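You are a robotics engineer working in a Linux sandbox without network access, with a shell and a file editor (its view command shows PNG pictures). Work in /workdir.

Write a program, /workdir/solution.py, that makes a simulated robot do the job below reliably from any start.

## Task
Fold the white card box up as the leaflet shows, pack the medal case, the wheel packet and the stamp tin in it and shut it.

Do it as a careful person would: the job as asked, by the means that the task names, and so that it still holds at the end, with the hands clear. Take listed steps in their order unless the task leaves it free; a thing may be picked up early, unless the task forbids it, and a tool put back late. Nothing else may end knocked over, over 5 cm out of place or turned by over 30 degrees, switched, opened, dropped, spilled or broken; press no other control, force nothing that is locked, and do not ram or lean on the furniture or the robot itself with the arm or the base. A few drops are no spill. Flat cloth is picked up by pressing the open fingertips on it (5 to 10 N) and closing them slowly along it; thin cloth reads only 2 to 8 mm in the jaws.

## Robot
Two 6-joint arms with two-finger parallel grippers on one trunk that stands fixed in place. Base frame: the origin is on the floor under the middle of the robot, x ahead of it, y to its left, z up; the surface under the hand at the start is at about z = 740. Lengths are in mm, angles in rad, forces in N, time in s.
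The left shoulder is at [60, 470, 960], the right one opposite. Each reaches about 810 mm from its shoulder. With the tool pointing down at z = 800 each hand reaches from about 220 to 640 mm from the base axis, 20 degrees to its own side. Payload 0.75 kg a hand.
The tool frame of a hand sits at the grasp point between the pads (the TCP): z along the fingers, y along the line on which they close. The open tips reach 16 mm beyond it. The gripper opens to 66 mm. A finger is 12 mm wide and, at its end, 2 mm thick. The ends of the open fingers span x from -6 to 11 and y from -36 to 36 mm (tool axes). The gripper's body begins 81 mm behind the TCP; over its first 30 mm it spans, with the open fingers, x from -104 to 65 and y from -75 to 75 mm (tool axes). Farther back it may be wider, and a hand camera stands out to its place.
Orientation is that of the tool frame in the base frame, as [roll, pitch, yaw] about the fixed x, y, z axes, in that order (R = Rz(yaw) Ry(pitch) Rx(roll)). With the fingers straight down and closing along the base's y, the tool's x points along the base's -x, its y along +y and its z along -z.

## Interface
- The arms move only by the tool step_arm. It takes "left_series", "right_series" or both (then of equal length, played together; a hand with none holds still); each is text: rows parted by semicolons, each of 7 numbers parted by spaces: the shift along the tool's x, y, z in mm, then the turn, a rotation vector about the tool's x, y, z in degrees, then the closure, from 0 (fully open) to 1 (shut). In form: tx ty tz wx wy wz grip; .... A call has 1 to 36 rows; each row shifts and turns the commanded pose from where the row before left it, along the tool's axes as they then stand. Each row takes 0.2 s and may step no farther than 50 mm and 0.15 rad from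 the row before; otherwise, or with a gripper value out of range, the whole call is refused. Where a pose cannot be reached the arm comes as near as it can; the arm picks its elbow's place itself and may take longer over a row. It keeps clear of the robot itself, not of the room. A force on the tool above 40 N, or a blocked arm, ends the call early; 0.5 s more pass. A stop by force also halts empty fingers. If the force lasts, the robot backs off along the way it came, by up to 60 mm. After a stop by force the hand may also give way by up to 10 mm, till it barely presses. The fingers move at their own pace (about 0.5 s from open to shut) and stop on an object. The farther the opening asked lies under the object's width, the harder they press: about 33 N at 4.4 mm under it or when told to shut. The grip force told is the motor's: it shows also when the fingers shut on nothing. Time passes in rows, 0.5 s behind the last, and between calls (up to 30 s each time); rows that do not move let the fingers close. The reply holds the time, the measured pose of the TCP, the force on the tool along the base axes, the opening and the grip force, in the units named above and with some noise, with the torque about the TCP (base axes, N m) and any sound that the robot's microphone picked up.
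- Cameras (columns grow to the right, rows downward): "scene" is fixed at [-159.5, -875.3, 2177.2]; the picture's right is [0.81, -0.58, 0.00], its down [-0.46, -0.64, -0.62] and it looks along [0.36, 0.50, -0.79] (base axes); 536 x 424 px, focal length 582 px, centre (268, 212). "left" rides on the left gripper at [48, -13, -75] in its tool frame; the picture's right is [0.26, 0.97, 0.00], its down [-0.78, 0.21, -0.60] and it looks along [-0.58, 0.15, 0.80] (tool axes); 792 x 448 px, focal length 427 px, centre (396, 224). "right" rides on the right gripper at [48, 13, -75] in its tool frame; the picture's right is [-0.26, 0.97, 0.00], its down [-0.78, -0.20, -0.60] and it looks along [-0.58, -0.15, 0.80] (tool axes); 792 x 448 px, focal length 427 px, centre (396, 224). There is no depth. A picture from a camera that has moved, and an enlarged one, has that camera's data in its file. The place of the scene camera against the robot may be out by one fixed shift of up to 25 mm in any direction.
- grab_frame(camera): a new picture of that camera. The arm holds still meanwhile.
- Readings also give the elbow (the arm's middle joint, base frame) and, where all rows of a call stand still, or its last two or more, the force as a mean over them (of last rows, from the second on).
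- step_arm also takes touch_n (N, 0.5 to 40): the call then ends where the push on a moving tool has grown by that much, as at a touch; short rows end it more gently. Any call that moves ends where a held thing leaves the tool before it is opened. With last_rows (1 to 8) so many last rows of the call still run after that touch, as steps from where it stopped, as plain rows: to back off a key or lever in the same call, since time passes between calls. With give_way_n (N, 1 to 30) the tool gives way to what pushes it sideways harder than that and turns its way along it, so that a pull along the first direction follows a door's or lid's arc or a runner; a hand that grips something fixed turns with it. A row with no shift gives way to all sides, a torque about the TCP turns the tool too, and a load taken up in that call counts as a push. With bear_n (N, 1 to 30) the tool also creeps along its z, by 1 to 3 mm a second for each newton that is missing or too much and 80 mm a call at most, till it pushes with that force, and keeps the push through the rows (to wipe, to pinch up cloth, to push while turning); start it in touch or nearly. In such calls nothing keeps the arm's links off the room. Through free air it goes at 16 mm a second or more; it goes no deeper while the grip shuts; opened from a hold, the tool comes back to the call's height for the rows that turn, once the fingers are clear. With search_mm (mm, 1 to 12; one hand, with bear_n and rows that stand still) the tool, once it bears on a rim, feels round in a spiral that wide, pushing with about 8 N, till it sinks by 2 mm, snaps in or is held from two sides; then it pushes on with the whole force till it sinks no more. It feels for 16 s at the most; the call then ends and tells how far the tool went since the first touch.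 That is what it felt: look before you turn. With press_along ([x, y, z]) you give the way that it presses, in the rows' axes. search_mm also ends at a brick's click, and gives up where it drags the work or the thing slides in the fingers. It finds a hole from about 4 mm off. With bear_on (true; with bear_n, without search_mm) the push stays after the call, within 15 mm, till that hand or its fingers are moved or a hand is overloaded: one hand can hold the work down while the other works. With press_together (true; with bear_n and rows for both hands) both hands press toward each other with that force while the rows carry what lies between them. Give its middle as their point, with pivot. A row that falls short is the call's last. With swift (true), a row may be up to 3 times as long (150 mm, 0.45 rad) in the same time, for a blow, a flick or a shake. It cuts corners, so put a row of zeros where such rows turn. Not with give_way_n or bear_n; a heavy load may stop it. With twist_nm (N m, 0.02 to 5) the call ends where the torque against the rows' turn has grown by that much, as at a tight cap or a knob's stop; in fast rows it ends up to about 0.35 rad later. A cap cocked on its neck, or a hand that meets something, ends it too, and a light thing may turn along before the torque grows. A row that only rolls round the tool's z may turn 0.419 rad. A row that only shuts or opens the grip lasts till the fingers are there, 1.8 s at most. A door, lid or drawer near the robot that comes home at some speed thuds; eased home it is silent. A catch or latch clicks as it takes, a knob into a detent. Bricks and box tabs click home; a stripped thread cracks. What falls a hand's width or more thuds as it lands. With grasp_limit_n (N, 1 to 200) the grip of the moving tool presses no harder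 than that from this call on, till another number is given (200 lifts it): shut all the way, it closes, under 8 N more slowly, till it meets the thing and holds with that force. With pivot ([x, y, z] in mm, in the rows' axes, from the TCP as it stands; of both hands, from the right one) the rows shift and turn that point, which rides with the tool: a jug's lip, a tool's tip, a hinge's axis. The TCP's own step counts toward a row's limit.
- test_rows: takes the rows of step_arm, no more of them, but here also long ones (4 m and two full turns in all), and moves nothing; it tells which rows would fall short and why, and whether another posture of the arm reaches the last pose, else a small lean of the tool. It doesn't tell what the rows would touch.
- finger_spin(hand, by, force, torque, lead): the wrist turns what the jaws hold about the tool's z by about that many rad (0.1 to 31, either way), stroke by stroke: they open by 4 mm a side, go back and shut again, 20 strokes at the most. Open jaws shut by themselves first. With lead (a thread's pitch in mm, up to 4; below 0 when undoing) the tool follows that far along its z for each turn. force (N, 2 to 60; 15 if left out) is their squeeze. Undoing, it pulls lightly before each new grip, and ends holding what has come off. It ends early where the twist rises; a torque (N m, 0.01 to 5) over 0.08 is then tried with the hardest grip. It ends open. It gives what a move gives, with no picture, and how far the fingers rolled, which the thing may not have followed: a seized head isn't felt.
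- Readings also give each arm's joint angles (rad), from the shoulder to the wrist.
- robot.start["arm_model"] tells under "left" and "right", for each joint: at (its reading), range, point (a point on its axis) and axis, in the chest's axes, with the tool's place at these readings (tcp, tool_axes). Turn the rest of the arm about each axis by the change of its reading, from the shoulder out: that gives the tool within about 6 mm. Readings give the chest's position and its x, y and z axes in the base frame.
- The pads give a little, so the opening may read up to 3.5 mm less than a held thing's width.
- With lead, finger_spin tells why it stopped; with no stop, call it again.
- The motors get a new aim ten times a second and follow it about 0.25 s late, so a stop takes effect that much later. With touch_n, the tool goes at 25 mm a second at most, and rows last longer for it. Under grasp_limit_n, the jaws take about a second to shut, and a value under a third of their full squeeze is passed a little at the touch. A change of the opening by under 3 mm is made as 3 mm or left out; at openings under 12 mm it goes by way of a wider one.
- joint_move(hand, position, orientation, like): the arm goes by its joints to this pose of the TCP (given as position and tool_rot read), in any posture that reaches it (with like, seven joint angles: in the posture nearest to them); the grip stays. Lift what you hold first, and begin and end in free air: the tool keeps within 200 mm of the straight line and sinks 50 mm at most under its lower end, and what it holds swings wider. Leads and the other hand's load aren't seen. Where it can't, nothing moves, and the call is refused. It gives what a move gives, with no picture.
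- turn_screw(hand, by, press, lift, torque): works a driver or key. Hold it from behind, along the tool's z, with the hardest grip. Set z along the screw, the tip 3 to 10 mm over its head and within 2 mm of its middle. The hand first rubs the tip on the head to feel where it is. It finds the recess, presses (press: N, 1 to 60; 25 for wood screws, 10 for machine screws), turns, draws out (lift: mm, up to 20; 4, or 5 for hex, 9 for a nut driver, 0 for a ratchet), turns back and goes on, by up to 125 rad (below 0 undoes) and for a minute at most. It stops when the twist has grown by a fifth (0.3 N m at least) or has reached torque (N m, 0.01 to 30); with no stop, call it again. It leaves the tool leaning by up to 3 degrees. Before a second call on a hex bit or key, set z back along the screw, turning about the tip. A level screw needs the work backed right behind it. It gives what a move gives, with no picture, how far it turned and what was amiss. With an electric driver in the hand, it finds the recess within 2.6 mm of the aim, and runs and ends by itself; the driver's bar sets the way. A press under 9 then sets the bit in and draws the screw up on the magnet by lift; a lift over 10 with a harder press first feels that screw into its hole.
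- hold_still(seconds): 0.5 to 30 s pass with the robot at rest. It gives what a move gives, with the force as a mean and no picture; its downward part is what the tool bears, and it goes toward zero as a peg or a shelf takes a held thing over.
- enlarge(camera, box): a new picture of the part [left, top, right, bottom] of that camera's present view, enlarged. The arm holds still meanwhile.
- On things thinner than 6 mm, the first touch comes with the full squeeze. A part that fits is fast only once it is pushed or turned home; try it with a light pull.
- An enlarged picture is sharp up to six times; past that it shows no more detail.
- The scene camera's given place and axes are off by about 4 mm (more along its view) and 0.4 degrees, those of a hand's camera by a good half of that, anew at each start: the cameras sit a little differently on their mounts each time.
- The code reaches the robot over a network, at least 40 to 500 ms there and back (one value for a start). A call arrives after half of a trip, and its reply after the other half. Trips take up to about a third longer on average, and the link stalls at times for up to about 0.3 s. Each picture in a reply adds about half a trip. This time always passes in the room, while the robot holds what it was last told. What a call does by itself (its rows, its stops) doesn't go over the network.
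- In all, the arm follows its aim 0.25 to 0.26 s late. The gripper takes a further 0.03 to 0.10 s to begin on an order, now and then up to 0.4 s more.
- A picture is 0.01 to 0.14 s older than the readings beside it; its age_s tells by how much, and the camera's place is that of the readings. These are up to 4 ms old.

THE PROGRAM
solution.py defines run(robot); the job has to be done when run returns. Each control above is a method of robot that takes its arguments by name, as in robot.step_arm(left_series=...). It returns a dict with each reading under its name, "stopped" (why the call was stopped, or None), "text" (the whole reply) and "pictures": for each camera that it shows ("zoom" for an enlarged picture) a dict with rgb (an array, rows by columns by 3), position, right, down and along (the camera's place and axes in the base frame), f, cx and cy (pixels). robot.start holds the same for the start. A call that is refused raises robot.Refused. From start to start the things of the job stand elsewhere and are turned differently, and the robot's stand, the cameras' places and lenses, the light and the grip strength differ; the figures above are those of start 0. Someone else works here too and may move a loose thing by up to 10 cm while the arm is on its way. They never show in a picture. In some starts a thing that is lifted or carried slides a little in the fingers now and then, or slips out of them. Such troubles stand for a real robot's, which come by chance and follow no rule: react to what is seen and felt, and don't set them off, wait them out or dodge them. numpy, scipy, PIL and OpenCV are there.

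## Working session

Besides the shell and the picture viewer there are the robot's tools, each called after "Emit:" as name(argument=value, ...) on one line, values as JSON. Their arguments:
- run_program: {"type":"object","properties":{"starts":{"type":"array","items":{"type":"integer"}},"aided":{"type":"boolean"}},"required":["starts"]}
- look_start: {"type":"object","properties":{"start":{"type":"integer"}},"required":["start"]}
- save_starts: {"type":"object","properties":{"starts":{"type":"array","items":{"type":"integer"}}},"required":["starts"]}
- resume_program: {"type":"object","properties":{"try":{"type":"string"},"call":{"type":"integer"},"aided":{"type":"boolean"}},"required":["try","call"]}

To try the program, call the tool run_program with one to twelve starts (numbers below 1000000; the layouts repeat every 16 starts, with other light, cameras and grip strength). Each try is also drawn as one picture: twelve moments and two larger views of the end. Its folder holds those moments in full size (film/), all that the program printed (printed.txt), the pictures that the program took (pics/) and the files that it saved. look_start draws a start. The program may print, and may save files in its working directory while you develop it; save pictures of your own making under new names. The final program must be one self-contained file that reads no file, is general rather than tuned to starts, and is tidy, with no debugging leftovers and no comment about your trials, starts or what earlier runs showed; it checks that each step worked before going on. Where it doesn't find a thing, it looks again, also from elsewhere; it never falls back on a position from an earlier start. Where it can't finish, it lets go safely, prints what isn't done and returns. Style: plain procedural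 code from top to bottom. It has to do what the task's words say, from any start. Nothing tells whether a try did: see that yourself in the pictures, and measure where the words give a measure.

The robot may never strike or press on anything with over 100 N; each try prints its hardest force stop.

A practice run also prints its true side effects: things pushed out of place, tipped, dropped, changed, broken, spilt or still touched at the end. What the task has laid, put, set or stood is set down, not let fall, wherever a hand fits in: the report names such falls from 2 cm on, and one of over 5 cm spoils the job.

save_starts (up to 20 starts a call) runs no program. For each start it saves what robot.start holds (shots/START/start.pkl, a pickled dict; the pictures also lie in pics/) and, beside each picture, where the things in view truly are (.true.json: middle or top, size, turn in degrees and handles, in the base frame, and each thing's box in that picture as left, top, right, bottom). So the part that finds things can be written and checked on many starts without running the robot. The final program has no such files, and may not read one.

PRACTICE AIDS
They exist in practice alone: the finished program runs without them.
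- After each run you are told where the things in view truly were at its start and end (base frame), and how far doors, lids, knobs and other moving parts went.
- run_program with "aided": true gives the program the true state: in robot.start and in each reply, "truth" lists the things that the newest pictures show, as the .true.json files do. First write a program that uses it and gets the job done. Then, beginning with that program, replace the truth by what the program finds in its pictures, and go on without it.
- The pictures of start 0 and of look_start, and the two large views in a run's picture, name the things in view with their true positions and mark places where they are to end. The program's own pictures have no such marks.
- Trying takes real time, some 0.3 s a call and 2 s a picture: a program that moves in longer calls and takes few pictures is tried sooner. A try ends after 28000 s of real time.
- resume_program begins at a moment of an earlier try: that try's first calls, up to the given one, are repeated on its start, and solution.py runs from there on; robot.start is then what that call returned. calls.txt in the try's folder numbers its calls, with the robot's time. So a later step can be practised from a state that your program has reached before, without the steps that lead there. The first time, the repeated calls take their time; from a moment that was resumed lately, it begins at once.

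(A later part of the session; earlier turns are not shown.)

```bash
cd /workdir; cat dev/old/x_earroll_074.py dev/old/x_close_071.py; ls runs | tail -5; nproc
```

```text
def over(name,tops,targets,spots,F,low=55,Hf=14):
    t0=time.time(); a0=state['folds'].get(name,0)
    cost,P,tg,T,grip=plan_push(name,[a0,(a0+tops[-1])/2,tops[-1]],targets,spots,state['folds'])
    H=other_hand(P); print(name,'cost %.1f'%cost,P,tg,np.round(T[:,2],2),grip[0],np.round(grip[1][:,2],2),round(time.time()-t0,1))
    hold=lambda z=3,f=0,fx=NO_PUSH: hold_pose(grip,z,fx-f*UP)
    def arc(a,f=0,up=0):
        p,i,_=poke({**state['folds'],name:a},name,tg,T); return at(p+up*UP,T,0,f*i)
    go(H,hold(100)); go(P,arc(a0-12,0,80))
    both(6,**{H:[hold(10)],P:[arc(a0-12,0,20)]}); trim(H,P)
    both(3,**{H:[hold(),hold(3,Hf)],P:[arc(a0-12)]}); a=a0
    par=PANELS[name][0]
    for top in tops:
        o='  '
        for b in np.linspace(a,top,4)[1:]:
            move(P,*[arc(c,F) for c in np.linspace(a,b,4)],step=4); a=b; o+=' %d:%s'%(b,ff(name,par))
        still(25); move(P,*[arc(c,0) for c in np.linspace(top,low,8)],step=5); a=low; print(o,'rest',ff(name,par),true_box())
    both(6,**{H:[hold(),hold(100)],P:[arc(low,0,80)]})
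    cheat()
def tool(t): return axes(lean(t,Y),Y)
def low(y,z,t,op,fy=0,fz=0): return pad_at(vec(0,y,z),tool(t),Y,op,vec(0,fy,fz))
def front_hold(H,P):
    sw=judge(P,[(pad_at(vec(0,-83,25),tool(0),Y,66),[]),(pad_at(vec(0,-83,40),tool(45),Y,66),[])])[1]
    cost,grip,_=choose_hold(H,[(0,vec(0,y,0)) for y in(40,60)],standing(state['folds']),sw); state['grip']=grip
def hold(z=3,f=0,fx=0): return hold_pose(state['grip'],z,-fx*Y-f*UP)
def out(c,a,r):
    a=np.radians(a); rad,i=-np.cos(a)*Y+np.sin(a)*UP,np.cos(a)*UP+np.sin(a)*Y; return vec(0,c,1.5)+r*rad-1.5*i,rad,i
def precrease(P='right',H='left',top=165,Hf=16):
    op=30; L=49.8; N=13; T=tool(6); c=-133
    def flat(o,h,f=0,dn=0): return pad_at(out(c,0,L+o)[0]+h*UP,T,Y,op,f*Y-dn*UP)
    def arc(a,f,t): p,r,i=out(c,a,L); return pad_at(p,T,Y,op,-f*r+t*i)
    def arc2(a,f):
        p,r,i=out(c,a,L); p=p-9*UP if a<=90 else out(c,a,L-9)[0]+(a-90)/90*4*UP
        if a<45: i=unit(i-r*(45-a)/30)
        return pad_at(p,T,Y,op,f*i)
    front_hold(H,P)
    go(H,hold(90)); go(P,flat(10,70))
    both(6,**{H:[hold(12)],P:[flat(10,12)]}); trim(H,P)
    both(3,**{H:[hold(),hold(3,Hf)],P:[flat(10,0),flat(10,0,0,9)]}); o='  dn %s'%err(P)
    both(3,**{H:[hold(3,Hf,6)],P:[flat(0,0,12,7)]}); o+=' in %s'%err(P)
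    both(3,**{H:[hold(3,Hf,N*.5)],P:[flat(0,0,N,4),flat(0,0,N,0)]}); o+=' un %s'%err(P)
    for a in(10,25,40,55,70,85): move(P,arc(a,N-a/10,min(a*.15,3)),step=3); o+=' %s'%ff(*W)
    both(3,**{H:[hold(3,Hf)],P:[arc(a,0,0),flat(-20,50),flat(6,40),flat(6,4)]})
    o+=' rest '+ff(*W)
    move(P,flat(6,2),flat(0,4),step=3)
    move(P,*[arc2(a,4) for a in np.linspace(40,top,6)],step=3); o+=' %s %s'%(ff(*W),err(P))
    move(P,*[arc2(a,0) for a in np.linspace(top,70,5)],flat(-10,45),flat(-10,90),step=4)
    print(o,'rest',ff(*W),ff(*E),true_box())
def raise_front(P='right',H='left',Hf=16):
    L=49.5
    def arc(a,r,f,t): p,rad,i=out(-81.5,a,r); return pad_at(p,tool(45),Y,66,-f*rad+t*i)
    move(P,low(-160,110,6,66),low(-175,70,45,66),low(-142,30,45,66),low(-142,8,45,66)); trim(P)
    move(P,low(-142,1.4,45,66),low(-142,1.4,45,66,0,-8),step=3); o='dn %s'%err(P)
    both(3,**{H:[hold(3,Hf,6)],P:[low(-131,1.4,45,66,12,-6)]}); o+=' in %s %s'%(err(P),ff(*W))
    move(P,low(-131,1.4,45,66,12,0),*[arc(a,L,12-a/5,4) for a in(10,20,30)],step=3); print(o,ff(*W)); o=''
    for a,r in((35,42),(50,40),(65,40),(80,40),(92,41)): move(P,arc(a,r,0,6),step=3); o+=' %d:%s,%s'%(a,ff(*W),ff(*E))
    print(o,true_box())
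def press_ears(P='right'):
    opts=[(abs(t)*.05,axes(lean(t,Y),r*X)) for t in(0,15,30) for r in(1,-1)]
    def pose(T,z,f=0): return at(vec(0,-81,z)-3.5*T[:,0],T,66,-f*UP)
    cost,T,_=choose(P,opts,lambda T:[(pose(T,40),[]),(pose(T,100),[])]); print(cost,T[:,2],T[:,1])
    go(P,pose(T,110)); move(P,pose(T,62)); trim(P)
    move(P,pose(T,38),pose(T,38,5),step=3); print(ff(*E),err(P)); move(P,pose(T,110)); print(ff(*E))
def tuck(psi,f,r=38):
    a=np.radians(psi); y,z=-74.7+r*np.cos(a)+1.5*np.sin(a),49.5-r*np.sin(a)+1.5*np.cos(a)
    t=np.radians(np.interp(psi,(-30,0,30,70),(38,18,5,-3))); op=(y+83)/np.cos(t)
    return low(-83,z-op*np.sin(t),np.degrees(t),op,np.interp(psi,(0,60),(5,1)),-f)
def tuck(psi,z0,f,fy,r=33):
    a=np.radians(psi); y,z=-74.7+r*np.cos(a)+1.5*np.sin(a),49.5-r*np.sin(a)+1.5*np.cos(a)
    return low(-83,z0,np.degrees(np.arctan2(z-z0,y+83)),np.hypot(z-z0,y+83),fy,-f)
def stiffness(hand,q):
    tips=[p+TIP*R[:,2] for p,R in (forward(hand,q+d) for d in np.vstack([np.zeros(6),1e-4*np.eye(6)]))]
    J=(np.array(tips[1:])-tips[0])/1e-4
    return np.linalg.inv(J.T@(J/STIFFNESS[:,None]))
def miss(hand):
    (p,R),(pa,Ra)=pose_now(hand),pose_aimed(hand); return pa+TIP*Ra[:,2]-p-TIP*R[:,2]
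def follow(hand,poses,limit=8,gain=.7,extra=NO_PUSH,log=None):
    for p,R,op,push in poses:
        move(hand,(p,R,op,push+extra),step=3)
        if log: print('   ',log(),err(hand),np.round(rot_z(-state['box'][2])@(push+extra),1))
        extra=extra+gain*stiffness(hand,state['aim'][hand])@miss(hand); extra=extra*min(1,limit/(np.linalg.norm(extra)+1e-9))
    return extra
def pinch_side(P,s,y=-30):
    opts=[(abs(t)*.05,(t,r)) for t in range(-30,31,10) for r in(1,-1)]
    def pose(o,z,op,tilt=0):
        Q=rot_y(np.radians(-s*tilt)); return at(vec(86.6*s,y,1.5)+Q@vec(0,0,z),Q@axes(lean(o[0],Y),o[1]*X),op)
    cost,o,_=choose(P,opts,lambda o:[(pose(o,25,30),[]),(pose(o,90,30),[])]); print(cost,o)
    go(P,pose(o,100,36,-6)); move(P,pose(o,60,36,-6)); trim(P)
    move(P,pose(o,24,36,-6),pose(o,24,16,0),pose(o,24,0,6),step=4); still(.5); print(ff(*E),err(P),opn(P))
    move(P,pose(o,24,30,0),pose(o,100,30,0),step=6); print(ff(*E))
def raise_front(P='right',H='left',Hf=16):
    L=49.5
    def arc(a,r,f,t): p,rad,i=out(-81.5,a,r); return pad_at(p,tool(45),Y,66,-f*rad+t*i)
    go(P,low(-175,90,45,66)); move(P,low(-175,70,45,66),low(-142,30,45,66),low(-142,8,45,66)); trim(P)
    move(P,low(-142,1.4,45,66),low(-142,1.4,45,66,0,-8),step=3); o='dn %s'%err(P)
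    both(3,**{H:[hold(3,Hf,6)],P:[low(-131,1.4,45,66,12,-6)]}); o+=' in %s %s'%(err(P),ff(*W))
    move(P,low(-131,1.4,45,66,12,0),*[arc(a,L,12-a/5,4) for a in(10,20,30)],step=3); print(o,ff(*W)); o=''
    return follow(P,[arc(a,r,0,3) for a,r in((35,40),(45,37),(55,37),(65,37),(75,36),(83,33),(90,30))],log=lambda:ff(*W)+' '+ff(*E))
def raise_front(P='right',H='left',Hf=16):
    L=49.5; log=lambda:ff(*W)+' '+ff(*E)
    def arc(a,r,f,t,tl=45): p,rad,i=out(-81.5,a,r); return pad_at(p,tool(tl),Y,66,-f*rad+t*i)
    go(P,low(-175,90,45,66)); move(P,low(-175,70,45,66),low(-142,30,45,66),low(-142,8,45,66)); trim(P)
    move(P,low(-142,1.4,45,66),low(-142,1.4,45,66,0,-8),step=3); o='dn %s'%err(P)
    both(3,**{H:[hold(3,Hf,6)],P:[low(-131,1.4,45,66,12,-6)]}); o+=' in %s %s'%(err(P),ff(*W))
    move(P,low(-131,1.4,45,66,12,0),*[arc(a,L,12-a/5,4) for a in(10,20,30)],step=3); print(o,ff(*W)); o=''
    move(P,*[arc(a,L,12-a/6,4) for a in(40,50,60,68)],step=3); print(log(),err(P))
    both(4,**{H:[hold(3,Hf,2)],P:[arc(68,L,0,0),arc(50,L+3,0,0),low(-135,35,45,66),low(-130,22,50,66)]}); print(log(),err(P)); trim(P); save('b')
    return follow(P,[arc(a,r,0,(a-30)/20,50) for a,r in((35,37),(45,37),(55,37),(65,37),(75,37),(83,35),(89,32))],gain=.5,log=log)
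def lift(name,shifts,spots,N=13,tilt=6,Hf=17,op=30,top=140,F=5):
    t0=time.time(); cost,P,shift,T,grip=plan_raise(name,[(0,s) for s in shifts],spots,state['folds'],tilt)
    H=other_hand(P); print(name,'cost %.1f'%cost,P,shift,np.round(T[:,2],2),grip[0],np.round(grip[1][:,2],2),round(time.time()-t0,1))
    _,n,along,L=crease(name); par=PANELS[name][0]
    hold=lambda z=3,f=0,fx=0: hold_pose(grip,z,fx*n-f*UP)
    def flat(out,h,f=0,dn=0): return pad_at(outside(name,0,L+out,shift)[0]+h*UP,T,-n,op,-f*n-dn*UP)
    def arc(a,f,t):
        p,r,i=outside(name,a,L,shift); return pad_at(p,T,-n,op,-f*r+t*i)
    def arc2(a,f):
        p,r,i=outside(name,a,L,shift)
        p=p-9*UP if a<=90 else outside(name,a,L-9,shift)[0]
        if a<45: i=unit(i-r*(45-a)/30)
        return pad_at(p,T,-n,op,f*i)
    go(H,hold(100)); go(P,flat(10,90))
    both(6,**{H:[hold(14)],P:[flat(10,12)]}); trim(H,P)
    both(3,**{H:[hold(),hold(3,Hf)],P:[flat(10,0),flat(10,0,0,9)]}); o='  dn %s'%err(P)
    both(3,**{H:[hold(3,Hf,N*.5)],P:[flat(0,0,N,7)]}); o+=' in %s'%err(P)
    move(P,flat(0,0,N,4),flat(0,0,N,0),*[arc(a,N,min(a*.3,6)) for a in(8,16,24,32,40,48)],step=3); o+=' '+ff(name,par)
    both(3,**{H:[hold(3,Hf)],P:[arc(48,0,0),flat(6,34),flat(6,4)]})
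    print(o,'rest',ff(name),true_box()); o='  '
    move(P,flat(6,2),flat(0,2),step=3); e=NO_PUSH
    for a in np.linspace(25,top,7):
        e=follow(P,[arc2(a,F*min(1,a/120))],8,.5,e); o+=' %d:%s %s'%(a,ff(name),err(P))
    move(P,*[arc2(a,0) for a in np.linspace(top,70,6)],step=4)
    print(o,'rest',ff(name),true_box())
    both(6,**{H:[hold(),hold(100)],P:[flat(-15,40),flat(-15,100)]})
    cheat()
def lift_test(name,shifts,spots,trials,Hf=18,op=30):
    cost,P,shift,T,grip=plan_raise(name,[(0,s) for s in shifts],spots,state['folds'],6)
    H=other_hand(P); print(name,'cost %.1f'%cost,P,shift,np.round(T[:,2],2),grip[0],np.round(grip[1][:,2],2))
    _,n,along,L=crease(name); par=PANELS[name][0]
    hold=lambda z=3,f=0,fx=0: hold_pose(grip,z,fx*n-f*UP)
    def flat(out,h,f=0,dn=0): return pad_at(outside(name,0,L+out,shift)[0]+h*UP,T,-n,op,-f*n-dn*UP)
    def arc(a,f,t):
        p,r,i=outside(name,a,L,shift); return pad_at(p,T,-n,op,-f*r+t*i)
    go(H,hold(100)); go(P,flat(10,90))
    both(6,**{H:[hold(14)],P:[flat(10,12)]}); trim(H,P)
    for N in trials:
        both(3,**{H:[hold(),hold(3,Hf)],P:[flat(10,0),flat(10,0,0,9)]}); o='N %d dn %s'%(N,err(P))
        both(3,**{H:[hold(3,Hf,N*.55)],P:[flat(0,0,N,7)]}); o+=' in %s'%err(P)
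        move(P,flat(0,0,N,4),flat(0,0,N,0),step=3); print(o,' un %s'%err(P),boxF(P))
        for a in(4,8,12,16,24,32,40):
            move(P,arc(a,N,min(a*.3,6)),step=3); print('  ',a,ff(name,par),np.round(tipb(P)-(rot_z(-state['box'][2])@(arc(0,0,0)[0]+TIP*arc(0,0,0)[1][:,2]-box_frame(state['box'])[1])),1),boxF(P))
        both(3,**{H:[hold(3,Hf)],P:[arc(40,0,0),flat(10,34),flat(10,12)]}); print('rest',ff(name),true_box())
        if truth()[1].get(name,0)>4: break
def lift(name,shifts,spots,N=14,tilt=6,Hf=17,op=30,top=140,F=5):
    t0=time.time(); cost,P,shift,T,grip=plan_raise(name,[(0,s) for s in shifts],spots,state['folds'],tilt)
    H=other_hand(P); print(name,'cost %.1f'%cost,P,shift,np.round(T[:,2],2),grip[0],np.round(grip[1][:,2],2),round(time.time()-t0,1))
    _,n,along,L=crease(name); par=PANELS[name][0]
    hold=lambda z=3,f=0,fx=0: hold_pose(grip,z,fx*n-f*UP)
    def flat(out,h,f=0,dn=0): return pad_at(outside(name,0,L+out,shift)[0]+h*UP,T,-n,op,-f*n-dn*UP)
    def arc(a,f,t,drop=0):
        p,r,i=outside(name,a,L,shift)
        p=p-drop*UP if a<=90 else outside(name,a,L-drop,shift)[0]
        return pad_at(p,T,-n,op,-f*r+t*i)
    go(H,hold(100)); go(P,flat(10,90))
    both(6,**{H:[hold(14)],P:[flat(10,12)]}); trim(H,P)
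    both(3,**{H:[hold(),hold(3,Hf)],P:[flat(10,0),flat(10,0,0,9)]}); o='  dn %s'%err(P)
    both(3,**{H:[hold(3,Hf,N*.5)],P:[flat(0,0,N,7)]}); o+=' in %s'%err(P)
    move(P,flat(0,0,N,4),flat(0,0,N,0),*[arc(a,N,min(a*.3,5)) for a in(9,18,28)],step=4); o+=' %s %s'%(ff(name,par),err(P))
    keep=state['trim'][P]; k=rise(P,arc(28,N,5)); o+=' rise%d %s %s'%(k,ff(name),err(P)); state['trim'][P]=keep
    both(4,**{H:[hold(3,Hf)],P:[arc(28,0,0),flat(8,20),flat(8,0),flat(8,0,0,6)]}); o+=' rest '+ff(name)
    both(3,**{H:[hold(3,Hf,5)],P:[flat(0,0,10,4)]}); o+=' in %s %s'%(err(P),ff(name))
    move(P,flat(0,0,10,0),arc(18,10,3,5),arc(30,8,3,6),step=4); o+=' %s %s'%(ff(name),err(P))
    k=rise(P,arc(30,8,3,6)); move(P,arc(42,5,3,8),step=4); o+=' rise%d %s %s'%(k,ff(name),err(P)); state['trim'][P]=keep
    print(o,true_box()); o='  '; e=NO_PUSH
    for a in np.linspace(60,top,6):
        e=follow(P,[arc(a,0,F*min(1,a/120),9)],8,.5,e); o+=' %d:%s %s'%(a,ff(name),err(P))
    both(4,**{H:[hold(3,Hf)],P:[arc(a,0,0,9) for a in np.linspace(top,70,6)]})
    print(o,'rest',ff(name),true_box())
    both(6,**{H:[hold(),hold(100)],P:[flat(-15,40),flat(-15,100)]})
    cheat()

def rise(hand,pose,limit=9,tries=4):
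    """go to pose and add lift until the tips are as high as asked"""
    p,R,op,push=pose; extra=0; K=stiffness(hand,state['aim'][hand])
    for k in range(tries):
        lack=miss(hand)[2]
        if lack<2.5: break
        extra+=min(lack*.7,6); move(hand,(p+extra*UP,R,op,push),step=3) if False else None
        state['trim'][hand]=state['trim'][hand]-(inverse(hand,p+min(lack*.7,6)*UP,R,like=state['aim'][hand],strict=False)-inverse(hand,p,R,like=state['aim'][hand],strict=False))
        move(hand,pose)
    return k
def slip_test(name,P,shift,spots,trials,Hf=17):
    H=other_hand(P); _,n,along,L=crease(name); side_dir=along*np.sign(along@rot_z(-state['box'][2])@(box_frame(state['box'])[1]-shoulder(P)))
    def tool(side,tilt):
        Q=rot(np.radians(tilt)*np.cross(UP,n))
        return min((axes(Q@lean(side,side_dir),r*Q@n) for r in(1,-1)),key=lambda T:judge(P,[(pad_at(outside(name,0,L,shift)[0],T,-n,30),[])])[0])
    js=[judge(P,[(pad_at(outside(name,0,L,shift)[0],tool(s,t),-n,30),[])]) for s,t,N in trials]
    cost,grip,_=choose_hold(H,[(0,s) for s in spots],standing(state['folds']),np.vstack([j[1] for j in js])); print(name,[round(j[0]) for j in js],round(cost),grip[0]); assert cost<25
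    hold=lambda z=3,f=0,fx=0: hold_pose(grip,z,fx*n-f*UP)
    go(H,hold(100)); move(H,hold(14)); trim(H); move(H,hold(),hold(3,Hf),step=3)
    for side,tilt,N in trials:
        T=tool(side,tilt)
        def flat(out,h,f=0,dn=0): return pad_at(outside(name,0,L+out,shift)[0]+h*UP,T,-n,30,-f*n-dn*UP)
        def arc(a,f,t): p,r,i=outside(name,a,L,shift); return pad_at(p,T,-n,30,-f*r+t*i)
        go(P,flat(8,60)); move(P,flat(8,12)); trim(P)
        move(P,flat(8,0),flat(8,0,0,7),step=3)
        both(3,**{H:[hold(3,Hf,4)],P:[flat(0,0,10,5)]}); o='%d %d N%d in %s'%(side,tilt,N,err(P))
        both(3,**{H:[hold(3,Hf,N*.4)],P:[flat(0,0,N,0)]}); z0=tipb(P)[2]
        for a in range(3,23,3):
            move(P,arc(a,N,a*.15),step=1)
            def rec(): w=truth()[1].get(name,0); return ' %.1f(%.1f)'%(w,tipb(P)[2]-z0-L*np.sin(np.radians(w)))
            o+=rec()
            if a==9: still(8); o+=' wait'+rec()
            if np.linalg.norm(err(P)[:2])>9: o+=' slip'; break
        both(3,**{H:[hold(3,Hf)],P:[arc(a,0,0),flat(8,25),flat(8,60)]}); print(o,'rest',ff(name))
    both(6,**{H:[hold(),hold(100)],P:[flat(8,100)]}); cheat()
def pinch(folds,name,spot,way,roll,op,push=NO_PUSH,back=0):
    Q,t=panel_frames({**state['folds'],**folds})[name]; T=axes(Q@way,roll*Q[:,2])
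    return at(Q@vec(*spot,0)+t-back*T[:,2]-2.5*T[:,0],T,op,push)
def best(hand,opts,steps,but,other=None):
    c,o,sw=choose(hand,[(0,o) for o in opts],lambda o:[(p,standing({**state['folds'],**f},but=but)) for f,p in steps(o)],other); print('  plan',hand,'%.1f'%c,o); assert c<30; return o,sw
< truncated lines 221-476 >
...lat(10,12)]}); trim(H,P)
    for N in trials:
        both(3,**{H:[hold(),hold(3,Hf)],P:[flat(10,0),flat(10,0,0,9)]}); o='N %d dn %s'%(N,err(P))
        both(3,**{H:[hold(3,Hf,N*.55)],P:[flat(0,0,N,7)]}); o+=' in %s'%err(P)
        move(P,flat(0,0,N,4),flat(0,0,N,0),step=3); print(o,' un %s'%err(P),boxF(P))
        for a in(4,8,12,16,24,32,40):
            move(P,arc(a,N,min(a*.3,6)),step=3); print('  ',a,ff(name,par),np.round(tipb(P)-(rot_z(-state['box'][2])@(arc(0,0,0)[0]+TIP*arc(0,0,0)[1][:,2]-box_frame(state['box'])[1])),1),boxF(P))
        both(3,**{H:[hold(3,Hf)],P:[arc(40,0,0),flat(10,34),flat(10,12)]}); print('rest',ff(name),true_box())
        if truth()[1].get(name,0)>4: break
def lift(name,shifts,spots,N=14,tilt=6,Hf=17,op=30,top=140,F=5):
    t0=time.time(); cost,P,shift,T,grip=plan_raise(name,[(0,s) for s in shifts],spots,state['folds'],tilt)
    H=other_hand(P); print(name,'cost %.1f'%cost,P,shift,np.round(T[:,2],2),grip[0],np.round(grip[1][:,2],2),round(time.time()-t0,1))
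    _,n,along,L=crease(name); par=PANELS[name][0]
    hold=lambda z=3,f=0,fx=0: hold_pose(grip,z,fx*n-f*UP)
    def flat(out,h,f=0,dn=0): return pad_at(outside(name,0,L+out,shift)[0]+h*UP,T,-n,op,-f*n-dn*UP)
    def arc(a,f,t,drop=0):
        p,r,i=outside(name,a,L,shift)
        p=p-drop*UP if a<=90 else outside(name,a,L-drop,shift)[0]
        return pad_at(p,T,-n,op,-f*r+t*i)
    go(H,hold(100)); go(P,flat(10,90))
    both(6,**{H:[hold(14)],P:[flat(10,12)]}); trim(H,P)
    both(3,**{H:[hold(),hold(3,Hf)],P:[flat(10,0),flat(10,0,0,9)]}); o='  dn %s'%err(P)
    both(3,**{H:[hold(3,Hf,N*.5)],P:[flat(0,0,N,7)]}); o+=' in %s'%err(P)
    move(P,flat(0,0,N,4),flat(0,0,N,0),*[arc(a,N,min(a*.3,5)) for a in(9,18,28)],step=4); o+=' %s %s'%(ff(name,par),err(P))
    keep=state['trim'][P]; k=rise(P,arc(28,N,5)); o+=' rise%d %s %s'%(k,ff(name),err(P)); state['trim'][P]=keep
    both(4,**{H:[hold(3,Hf)],P:[arc(28,0,0),flat(8,20),flat(8,0),flat(8,0,0,6)]}); o+=' rest '+ff(name)
    both(3,**{H:[hold(3,Hf,5)],P:[flat(0,0,10,4)]}); o+=' in %s %s'%(err(P),ff(name))
    move(P,flat(0,0,10,0),arc(18,10,3,5),arc(30,8,3,6),step=4); o+=' %s %s'%(ff(name),err(P))
    k=rise(P,arc(30,8,3,6)); move(P,arc(42,5,3,8),step=4); o+=' rise%d %s %s'%(k,ff(name),err(P)); state['trim'][P]=keep
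    print(o,true_box()); o='  '; e=NO_PUSH
    for a in np.linspace(60,top,6):
        e=follow(P,[arc(a,0,F*min(1,a/120),9)],8,.5,e); o+=' %d:%s %s'%(a,ff(name),err(P))
    both(4,**{H:[hold(3,Hf)],P:[arc(a,0,0,9) for a in np.linspace(top,70,6)]})
    print(o,'rest',ff(name),true_box())
    both(6,**{H:[hold(),hold(100)],P:[flat(-15,40),flat(-15,100)]})
    cheat()

def rise(hand,pose,limit=9,tries=4):
    """go to pose and add lift until the tips are as high as asked"""
    p,R,op,push=pose; extra=0; K=stiffness(hand,state['aim'][hand])
    for k in range(tries):
        lack=miss(hand)[2]
        if lack<2.5: break
        extra+=min(lack*.7,6); move(hand,(p+extra*UP,R,op,push),step=3) if False else None
        state['trim'][hand]=state['trim'][hand]-(inverse(hand,p+min(lack*.7,6)*UP,R,like=state['aim'][hand],strict=False)-inverse(hand,p,R,like=state['aim'][hand],strict=False))
        move(hand,pose)
    return k
def slip_test(name,P,shift,spots,trials,Hf=17):
    H=other_hand(P); _,n,along,L=crease(name); side_dir=along*np.sign(along@rot_z(-state['box'][2])@(box_frame(state['box'])[1]-shoulder(P)))
    def tool(side,tilt):
        Q=rot(np.radians(tilt)*np.cross(UP,n))
        return min((axes(Q@lean(side,side_dir),r*Q@n) for r in(1,-1)),key=lambda T:judge(P,[(pad_at(outside(name,0,L,shift)[0],T,-n,30),[])])[0])
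    js=[judge(P,[(pad_at(outside(name,0,L,shift)[0],tool(s,t),-n,30),[])]) for s,t,N in trials]
    cost,grip,_=choose_hold(H,[(0,s) for s in spots],standing(state['folds']),np.vstack([j[1] for j in js])); print(name,[round(j[0]) for j in js],round(cost),grip[0]); assert cost<25
    hold=lambda z=3,f=0,fx=0: hold_pose(grip,z,fx*n-f*UP)
    go(H,hold(100)); move(H,hold(14)); trim(H); move(H,hold(),hold(3,Hf),step=3)
    for side,tilt,N in trials:
        T=tool(side,tilt)
        def flat(out,h,f=0,dn=0): return pad_at(outside(name,0,L+out,shift)[0]+h*UP,T,-n,30,-f*n-dn*UP)
        def arc(a,f,t): p,r,i=outside(name,a,L,shift); return pad_at(p,T,-n,30,-f*r+t*i)
        go(P,flat(8,60)); move(P,flat(8,12)); trim(P)
        move(P,flat(8,0),flat(8,0,0,7),step=3)
        both(3,**{H:[hold(3,Hf,4)],P:[flat(0,0,10,5)]}); o='%d %d N%d in %s'%(side,tilt,N,err(P))
        both(3,**{H:[hold(3,Hf,N*.4)],P:[flat(0,0,N,0)]}); z0=tipb(P)[2]
        for a in range(3,23,3):
            move(P,arc(a,N,a*.15),step=1)
            def rec(): w=truth()[1].get(name,0); return ' %.1f(%.1f)'%(w,tipb(P)[2]-z0-L*np.sin(np.radians(w)))
            o+=rec()
            if a==9: still(8); o+=' wait'+rec()
            if np.linalg.norm(err(P)[:2])>9: o+=' slip'; break
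        both(3,**{H:[hold(3,Hf)],P:[arc(a,0,0),flat(8,25),flat(8,60)]}); print(o,'rest',ff(name))
    both(6,**{H:[hold(),hold(100)],P:[flat(8,100)]}); cheat()
def pinch(folds,name,spot,way,roll,op,push=NO_PUSH,back=0):
    Q,t=panel_frames({**state['folds'],**folds})[name]; T=axes(Q@way,roll*Q[:,2])
    return at(Q@vec(*spot,0)+t-back*T[:,2]-2.5*T[:,0],T,op,push)
def best(hand,opts,steps,but,other=None):
    c,o,sw=choose(hand,[(0,o) for o in opts],lambda o:[(p,standing({**state['folds'],**f},but=but)) for f,p in steps(o)],other); print('  plan',hand,'%.1f'%c,o); assert c<30; return o,sw
def press(H,spots,sw,card=None,f=16):
    c,grip,_=choose_hold(H,[(0,vec(*s,0)) for s in spots],card or standing(state['folds']),sw); print('  hold %.1f'%c,grip[0]); assert c<30
    go(H,hold_pose(grip,110)); move(H,hold_pose(grip,12)); trim(H); move(H,hold_pose(grip),hold_pose(grip,3,-f*UP),step=3); state['grip']=grip
def unpress(H): move(H,hold_pose(state['grip']),hold_pose(state['grip'],110))
def true_goods():
    for t in state['reply']['truth']:
        if t['name'] in GOODS:
            c=vec(417,15,0); p=c+rot_z(-.010)@(vec(*t['centre'])-c); state['goods'][t['name']]=vec(p[0]+1.3,p[1]-5.4,np.radians(t['yaw'])-.01)
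SLOTS={'medal case':(40,-19),'stamp tin':(-32,-19),'wheel packet':(0,41)}
def pack(name):
    place=state['goods'].pop(name); size=GOODS[name]; card=standing(state['folds'])
    def grasp(o,z,op): 
        T=rot_z(place[2]+o[0]*np.pi/2)@axes(lean(o[1],X),Y); return vec(*place[:2],TABLE+z)-TIP*T[:,2]-3*T[:,0],T,op,NO_PUSH
    def drop(o,z,op):
        T=rot_z(o[2]*np.pi)@axes(lean(o[1],X),Y); return at(vec(*SLOTS[name],z+3)-3*T[:,0],T,op)
    opts=[(abs(t)*.1,(k,t,f)) for k in range(4) if k%2==0 or size[0]==size[1] for t in range(-40,41,10) for f in(0,1)]
    c,o,_,h=min([(*choose(h,opts,lambda o:[(grasp(o,6,66),card),(grasp(o,100,66),card),(drop(o,100,size[1]),card),(drop(o,6,size[1]+4),card)]),h) for h in HANDS],key=lambda e:e[0])
    print(name,h,round(c),o)
    go(h,grasp(o,110,66)); move(h,grasp(o,30,66)); trim(h); move(h,grasp(o,6,66),step=4); move(h,grasp(o,6,0),grasp_limit_n=12); still(1); print(opn(h))
    move(h,grasp(o,110,0)); go(h,drop(o,110,0)); move(h,drop(o,30,0)); trim(h); move(h,drop(o,6,0),step=4); print(err(h),opn(h))
    move(h,drop(o,6,size[1]+6)); move(h,drop(o,110,size[1]+6),grasp_limit_n=200); play({h:swing_path(h,park_joints(h))})
def corner_pinch(t,r,op=0,back=0):
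    T=axes(lean(t,X),r*Y); return at(vec(-55,-78,26)-back*T[:,2],T,op)
def lid_tip(b,l,d,t,op,r,off=0,f=0):
    """upper finger tip on the lid's outer face"""
    Q,o=panel_frames({'back':b,'lid':l})['lid']; T=axes(lean(t,-Y),r*Y); up=-r*T[:,1]
    return at(o+Q@vec(0,129.7+d,-2.5-off)-op/2*up-3.5*T[:,0],T,op,f*Q[:,2])
def back_tip(b,t,r,f=0,rad=38,dn=0):
    p,_,i=outside('back',b,rad,0); T=axes(lean(t,-Y),r*Y); up=-r*T[:,1]
    return at(p+33*up-3.5*T[:,0],T,66,f*i-dn*UP)
A=('back','lid','flap'); WW=('wing+','wing-'); LID=['back','lid','flap','wing+','wing-']
def peek(tag,*h):
    r=state['robot'].grab_frame(camera='scene'); state['reply']['truth']=r['truth']; b=truth()[0]
    print(tag,ff(*A),ff(*WW),ff('side+','side-'),*[err(x) for x in h],*((np.round(b['centre']),b['yaw'],b['tilt']) if b else ()))
def corner_pinch(t,r,op=0,back=0):
    T=axes(lean(t,X),r*Y); return at(vec(-25,-78,28+back)-3*T[:,0],T,op)
def front_tip(y,z,t,r,f=0,dn=0):
    T=axes(lean(t,Y),r*Y); return at(vec(0,y-2,z)-3.5*T[:,0],T,0,f*Y-dn*UP)

def back_tip(b,t,r,f=0,rad=36,dn=0,op=66):
    p,_,i=outside('back',b,rad,0); T=axes(lean(t,-Y),r*Y); up=-r*T[:,1]
    return at(p+op/2*up-3.5*T[:,0],T,op,f*i-dn*UP)
def wing_pinch(b,l,r,op=0,back=0,t=48):
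    Q,o=panel_frames({'back':b,'lid':l})['lid']; T=Q@axes(lean(t,-Y),r*X)
    return at(o+Q@vec(-81.9,222,20)-back*T[:,2]-3*T[:,0],T,op)
def closing(b,l,f=0,dn=0,off=0):
    Q,o=panel_frames({'back':b,'lid':l})['lid']; p=o+Q@vec(0,129.7+52,-2.5-off)
    t=min(62,np.degrees(np.arccos(np.clip((83.5-p[1])/66,0,1)))); T=axes(lean(t,-Y),Y)
    return at(p+33*T[:,1]-3.5*T[:,0],T,66,-f*Y-dn*UP)
def run(robot):
    load(robot); B,F='left','right'; r=1; o=state['cp']
    still(25); move(B,back_tip(90,60,r,op=0),back_tip(70,60,r,op=0),back_tip(40,60,r,op=0),step=4); p=back_tip(40,62,r,op=0); move(B,(p[0]+vec(0,45,20),*p[1:])); move(B,closing(42,14,off=10)); peek('rest',B); trim(B)
    move(F,corner_pinch(*o,36)); move(F,corner_pinch(*o,36,60)); go(F,front_tip(-130,90,45,1)); move(F,front_tip(-92,42,45,1)); trim(F); move(F,front_tip(-83,42,45,1)); save('c')
    move(B,closing(50,14),closing(70,18,1,1),step=4); peek('b70',B,F)
    both(4,**{B:[closing(90,28,3,2)],F:[front_tip(-83,42,45,1,3,1)]}); peek('b90',B,F)
    move(B,closing(90,45,3,3),closing(90,60,2,3),step=3); peek('l60',B,F); save('d')
    both(3,**{B:[closing(90,60,0,3)],F:[front_tip(-88,42,45,1),front_tip(-108,56,32,1)]}); move(B,closing(90,69,0,3),step=3); peek('free',B,F)
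    both(3,**{B:[closing(90,69,4,3)],F:[front_tip(-70,56,30,1,4)]}); peek('flap',B,F); snap(110,(0,0,40))
    move(B,closing(90,81,4,6),step=3); peek('l81',B,F); snap(110,(0,0,40)); save('e')
    both(3,**{B:[closing(90,81,0,6)],F:[front_tip(-80,62,30,1),front_tip(-95,70,35,1)]}); peek('off',B,F)
    move(B,closing(90,92,0,10),step=3); peek('l92',B,F); snap(110,(0,0,40)); save('f')
    move(B,closing(90,60),step=3); peek('open',B,F); still(20); peek('wait'); snap(110,(0,0,40))
070_start15
071_start15
072_start0
073_start0
074_start0
2
```

```bash
cd /workdir; awk '/^def run\(robot\)/{f=1} f' dev/old/x_earroll_074.py; grep -n "^def " dev/old/x_earroll_074.py | tail -5; tail -30 dev/old/x_earroll_074.py | head -20; cat runs/074_start0/printed.txt | head -50; ls runs/074_start0; python3 -c "
import json;d=json.load(open('shots/0/pics/000_scene.true.json'));
print(type(d)); print(json.dumps(d)[:1500])"
```

```text
def run(robot):
    load(robot); B,F='left','right'; carry(vec(410,0,0),B); cheat(); save('a')
    press(B,[(0,190)],None); print(ff('lid','back'))
    ear_roll(F,1); ear_roll(F,-1); save('b'); unpress(B); cheat(); save('c')
283:def pry(B,F,s,N=10,top=48):
299:def wedge(name,y,B,F,spots,top=60):
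315:def carry(goal,B):
321:def ear_roll(F,s,top=105):
329:def run(robot):
        p,r,i=outside(name,a,48,y*-s); p=c0+Qb@(p-c0); tip=p+10*T[:,2]+(7+out)*s*X+up*UP
        return at(tip,T,0,f*unit(-s*X+.5*UP))
    opts=[(abs(side)*.05,axes(lean(side,Y),r*X)) for side in range(-45,46,9) for r in(1,-1)]; plans=[]
    for F in HANDS:
        c,T,sw=choose(F,opts,lambda T:[(pose(T,0,0,10),[]),(pose(T,top),[]),(pose(T,0,0,10,60),[])]); B=other_hand(F)
        c2,grip,_=choose_hold(B,[(0,vec(*p,0)) for p in spots],[],sw); plans.append((c+c2,c,c2,T,grip,F,B))
    _,c,c2,T,grip,F,B=min(plans,key=lambda p:p[0]); print(F,end=' '); print(name,'%.0f %.0f'%(c,c2),T is not None and T[:,2],grip and (grip[0],grip[1][:,2]))
    go(B,hold_pose(grip,110)); move(B,hold_pose(grip,40)); trim(B); move(B,hold_pose(grip),hold_pose(grip,3,-16*UP),step=3); print('  tilt',ff('lid','back'),truth()[0] and truth()[0]['tilt'])
    go(F,pose(T,0,0,12,80)); move(F,pose(T,0,0,12)); trim(F); o='  '
    for a in(0,15,30,45,top):
        move(F,pose(T,a,min(4,a/5)),step=3); o+=' %d:%s %s'%(a,ff(name,'lid'),err(F))
    still(10); print(o); move(F,pose(T,30),pose(T,10,0,10),pose(T,10,0,10,80)); move(B,hold_pose(grip),hold_pose(grip,110))
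def carry(goal,B):
    start=state['box']; way=np.r_[(goal-start)[:2],wrap(goal[2]-start[2])]; f={'flap':max(0,30-state['folds']['lid'])}
    P=lambda r,op=0,back=0: pinch(f,'flap',(0,305),-Y,r,op,back=back)
    r,_=best(B,(1,-1),lambda r:[({},P(r)),({},carried(P(r),goal))],LID)
    go(B,P(r,40,70)); trim(B); move(B,P(r,40)); move(B,P(r)); print('  carry',opn(B))
    move(B,*[carried(P(r),start+way*s) for s in np.linspace(.2,1,5)]); state['box']=goal; move(B,P(r,40)); move(B,P(r,40,70))
def ear_roll(F,s,top=105):
    sg='+' if s>0 else '-'; ear,side='front ear'+sg,'side'+sg
  plan left 1.1 -1
  carry 1.7/33N
  (side-~1)  (side-~1)  box [406.  -1.] -1 lid=31 wing-=1
saved a 214.8
  hold 13.0 [  0. 190.   0.]
17/-2
  plan right 1.6 -1
1.7/33N 0:-0/-0/24 [1.1 1.2 1.2] 15:13/0/23 [ 1.3  0.2 -1.3] 30:27/0/23 [ 1.8 -0.1 -1.2] 60:57/-0/23 [ 1.4  0.1 -0.6] 105:102/-1/22 [ 0.9  0.7 -0.1] rest ?/-0/17
  plan right 3.6 1
1.7/33N 0:0/0/23 [ 0.9  0.2 -1.7] 15:13/0/23 [ 0.4  0.5 -1.5] 30:27/0/23 [-0.2  0.4 -1.7] 60:?/0/23 [-1.3  0.7 -1. ] 105:?/1/22 [-2.2  0.4 -1.3] rest ?/-0/16
saved b 304.6
  (side-~74)  (side-~67)  box [406.  -1.] -1 back=-2 inner=-1 lid=21 side+=102 side-=27 wing-=1
saved c 313.4
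calls.txt
film
film.png
pics
printed.txt
solution.py
state_a.pkl
state_b.pkl
state_c.pkl
<class 'dict'>
{"time_s": 0.0, "things": [{"name": "white card box", "centre": [442.0, -85.0, 741.0], "size": [173.0, 163.0, 3.0], "yaw": 19.0, "tilt": 0, "foot_top_z": [740.0, 743.0], "box": [242, 212, 321, 268]}, {"name": "medal case", "centre": [433.0, -365.0, 750.0], "size": [54.0, 54.0, 20.0], "yaw": 126.0, "tilt": 0, "foot_top_z": [740.0, 760.0], "box": [327, 301, 352, 325]}, {"name": "wheel packet", "centre": [363.0, 377.0, 750.0], "size": [95.0, 40.0, 20.0], "yaw": -149.0, "tilt": 0, "foot_top_z": [740.0, 760.0], "box": [168, 149, 193, 174]}, {"name": "stamp tin", "centre": [539.0, -335.0, 749.0], "size": [75.0, 46.0, 18.0], "yaw": -153.0, "tilt": 0, "foot_top_z": [740.0, 758.0], "box": [349, 272, 375, 300]}, {"name": "white card box left front ear", "centre": [372.0, -222.0, 741.0], "handles": [[388.0, -240.0, 741.0]], "moves": "turns", "axis": [-0.95, -0.32, 0.0], "pivot": [362.0, -194.0, 741.0], "now": -0.0, "shut_open": [90.0, 0.0], "box": [289, 284, 303, 297]}, {"name": "white card box inner wall", "centre": [493.0, -236.0, 741.0], "handles": [[498.0, -251.0, 741.0]], "moves": "turns", "axis": [-0.95, -0.32, 0.0], "pivot": [486.0, -214.0, 741.0], "now": 0.0, "shut_open": [90.0, 0.0], "box": [304, 247, 348, 295]}, {"name": "white card box wall top", "centre": [485.0, -211.0, 741.0], "moves": "turns", "axis": [-0.95, -0.32, 0.0], "pivot": [484.0, -207.0, 741.0], "now": -0.0, "shut_open": [90.0, 0.0], "box": [302, 246, 335, 287]}, {"name": "white card box left lid wing", "centre":
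```

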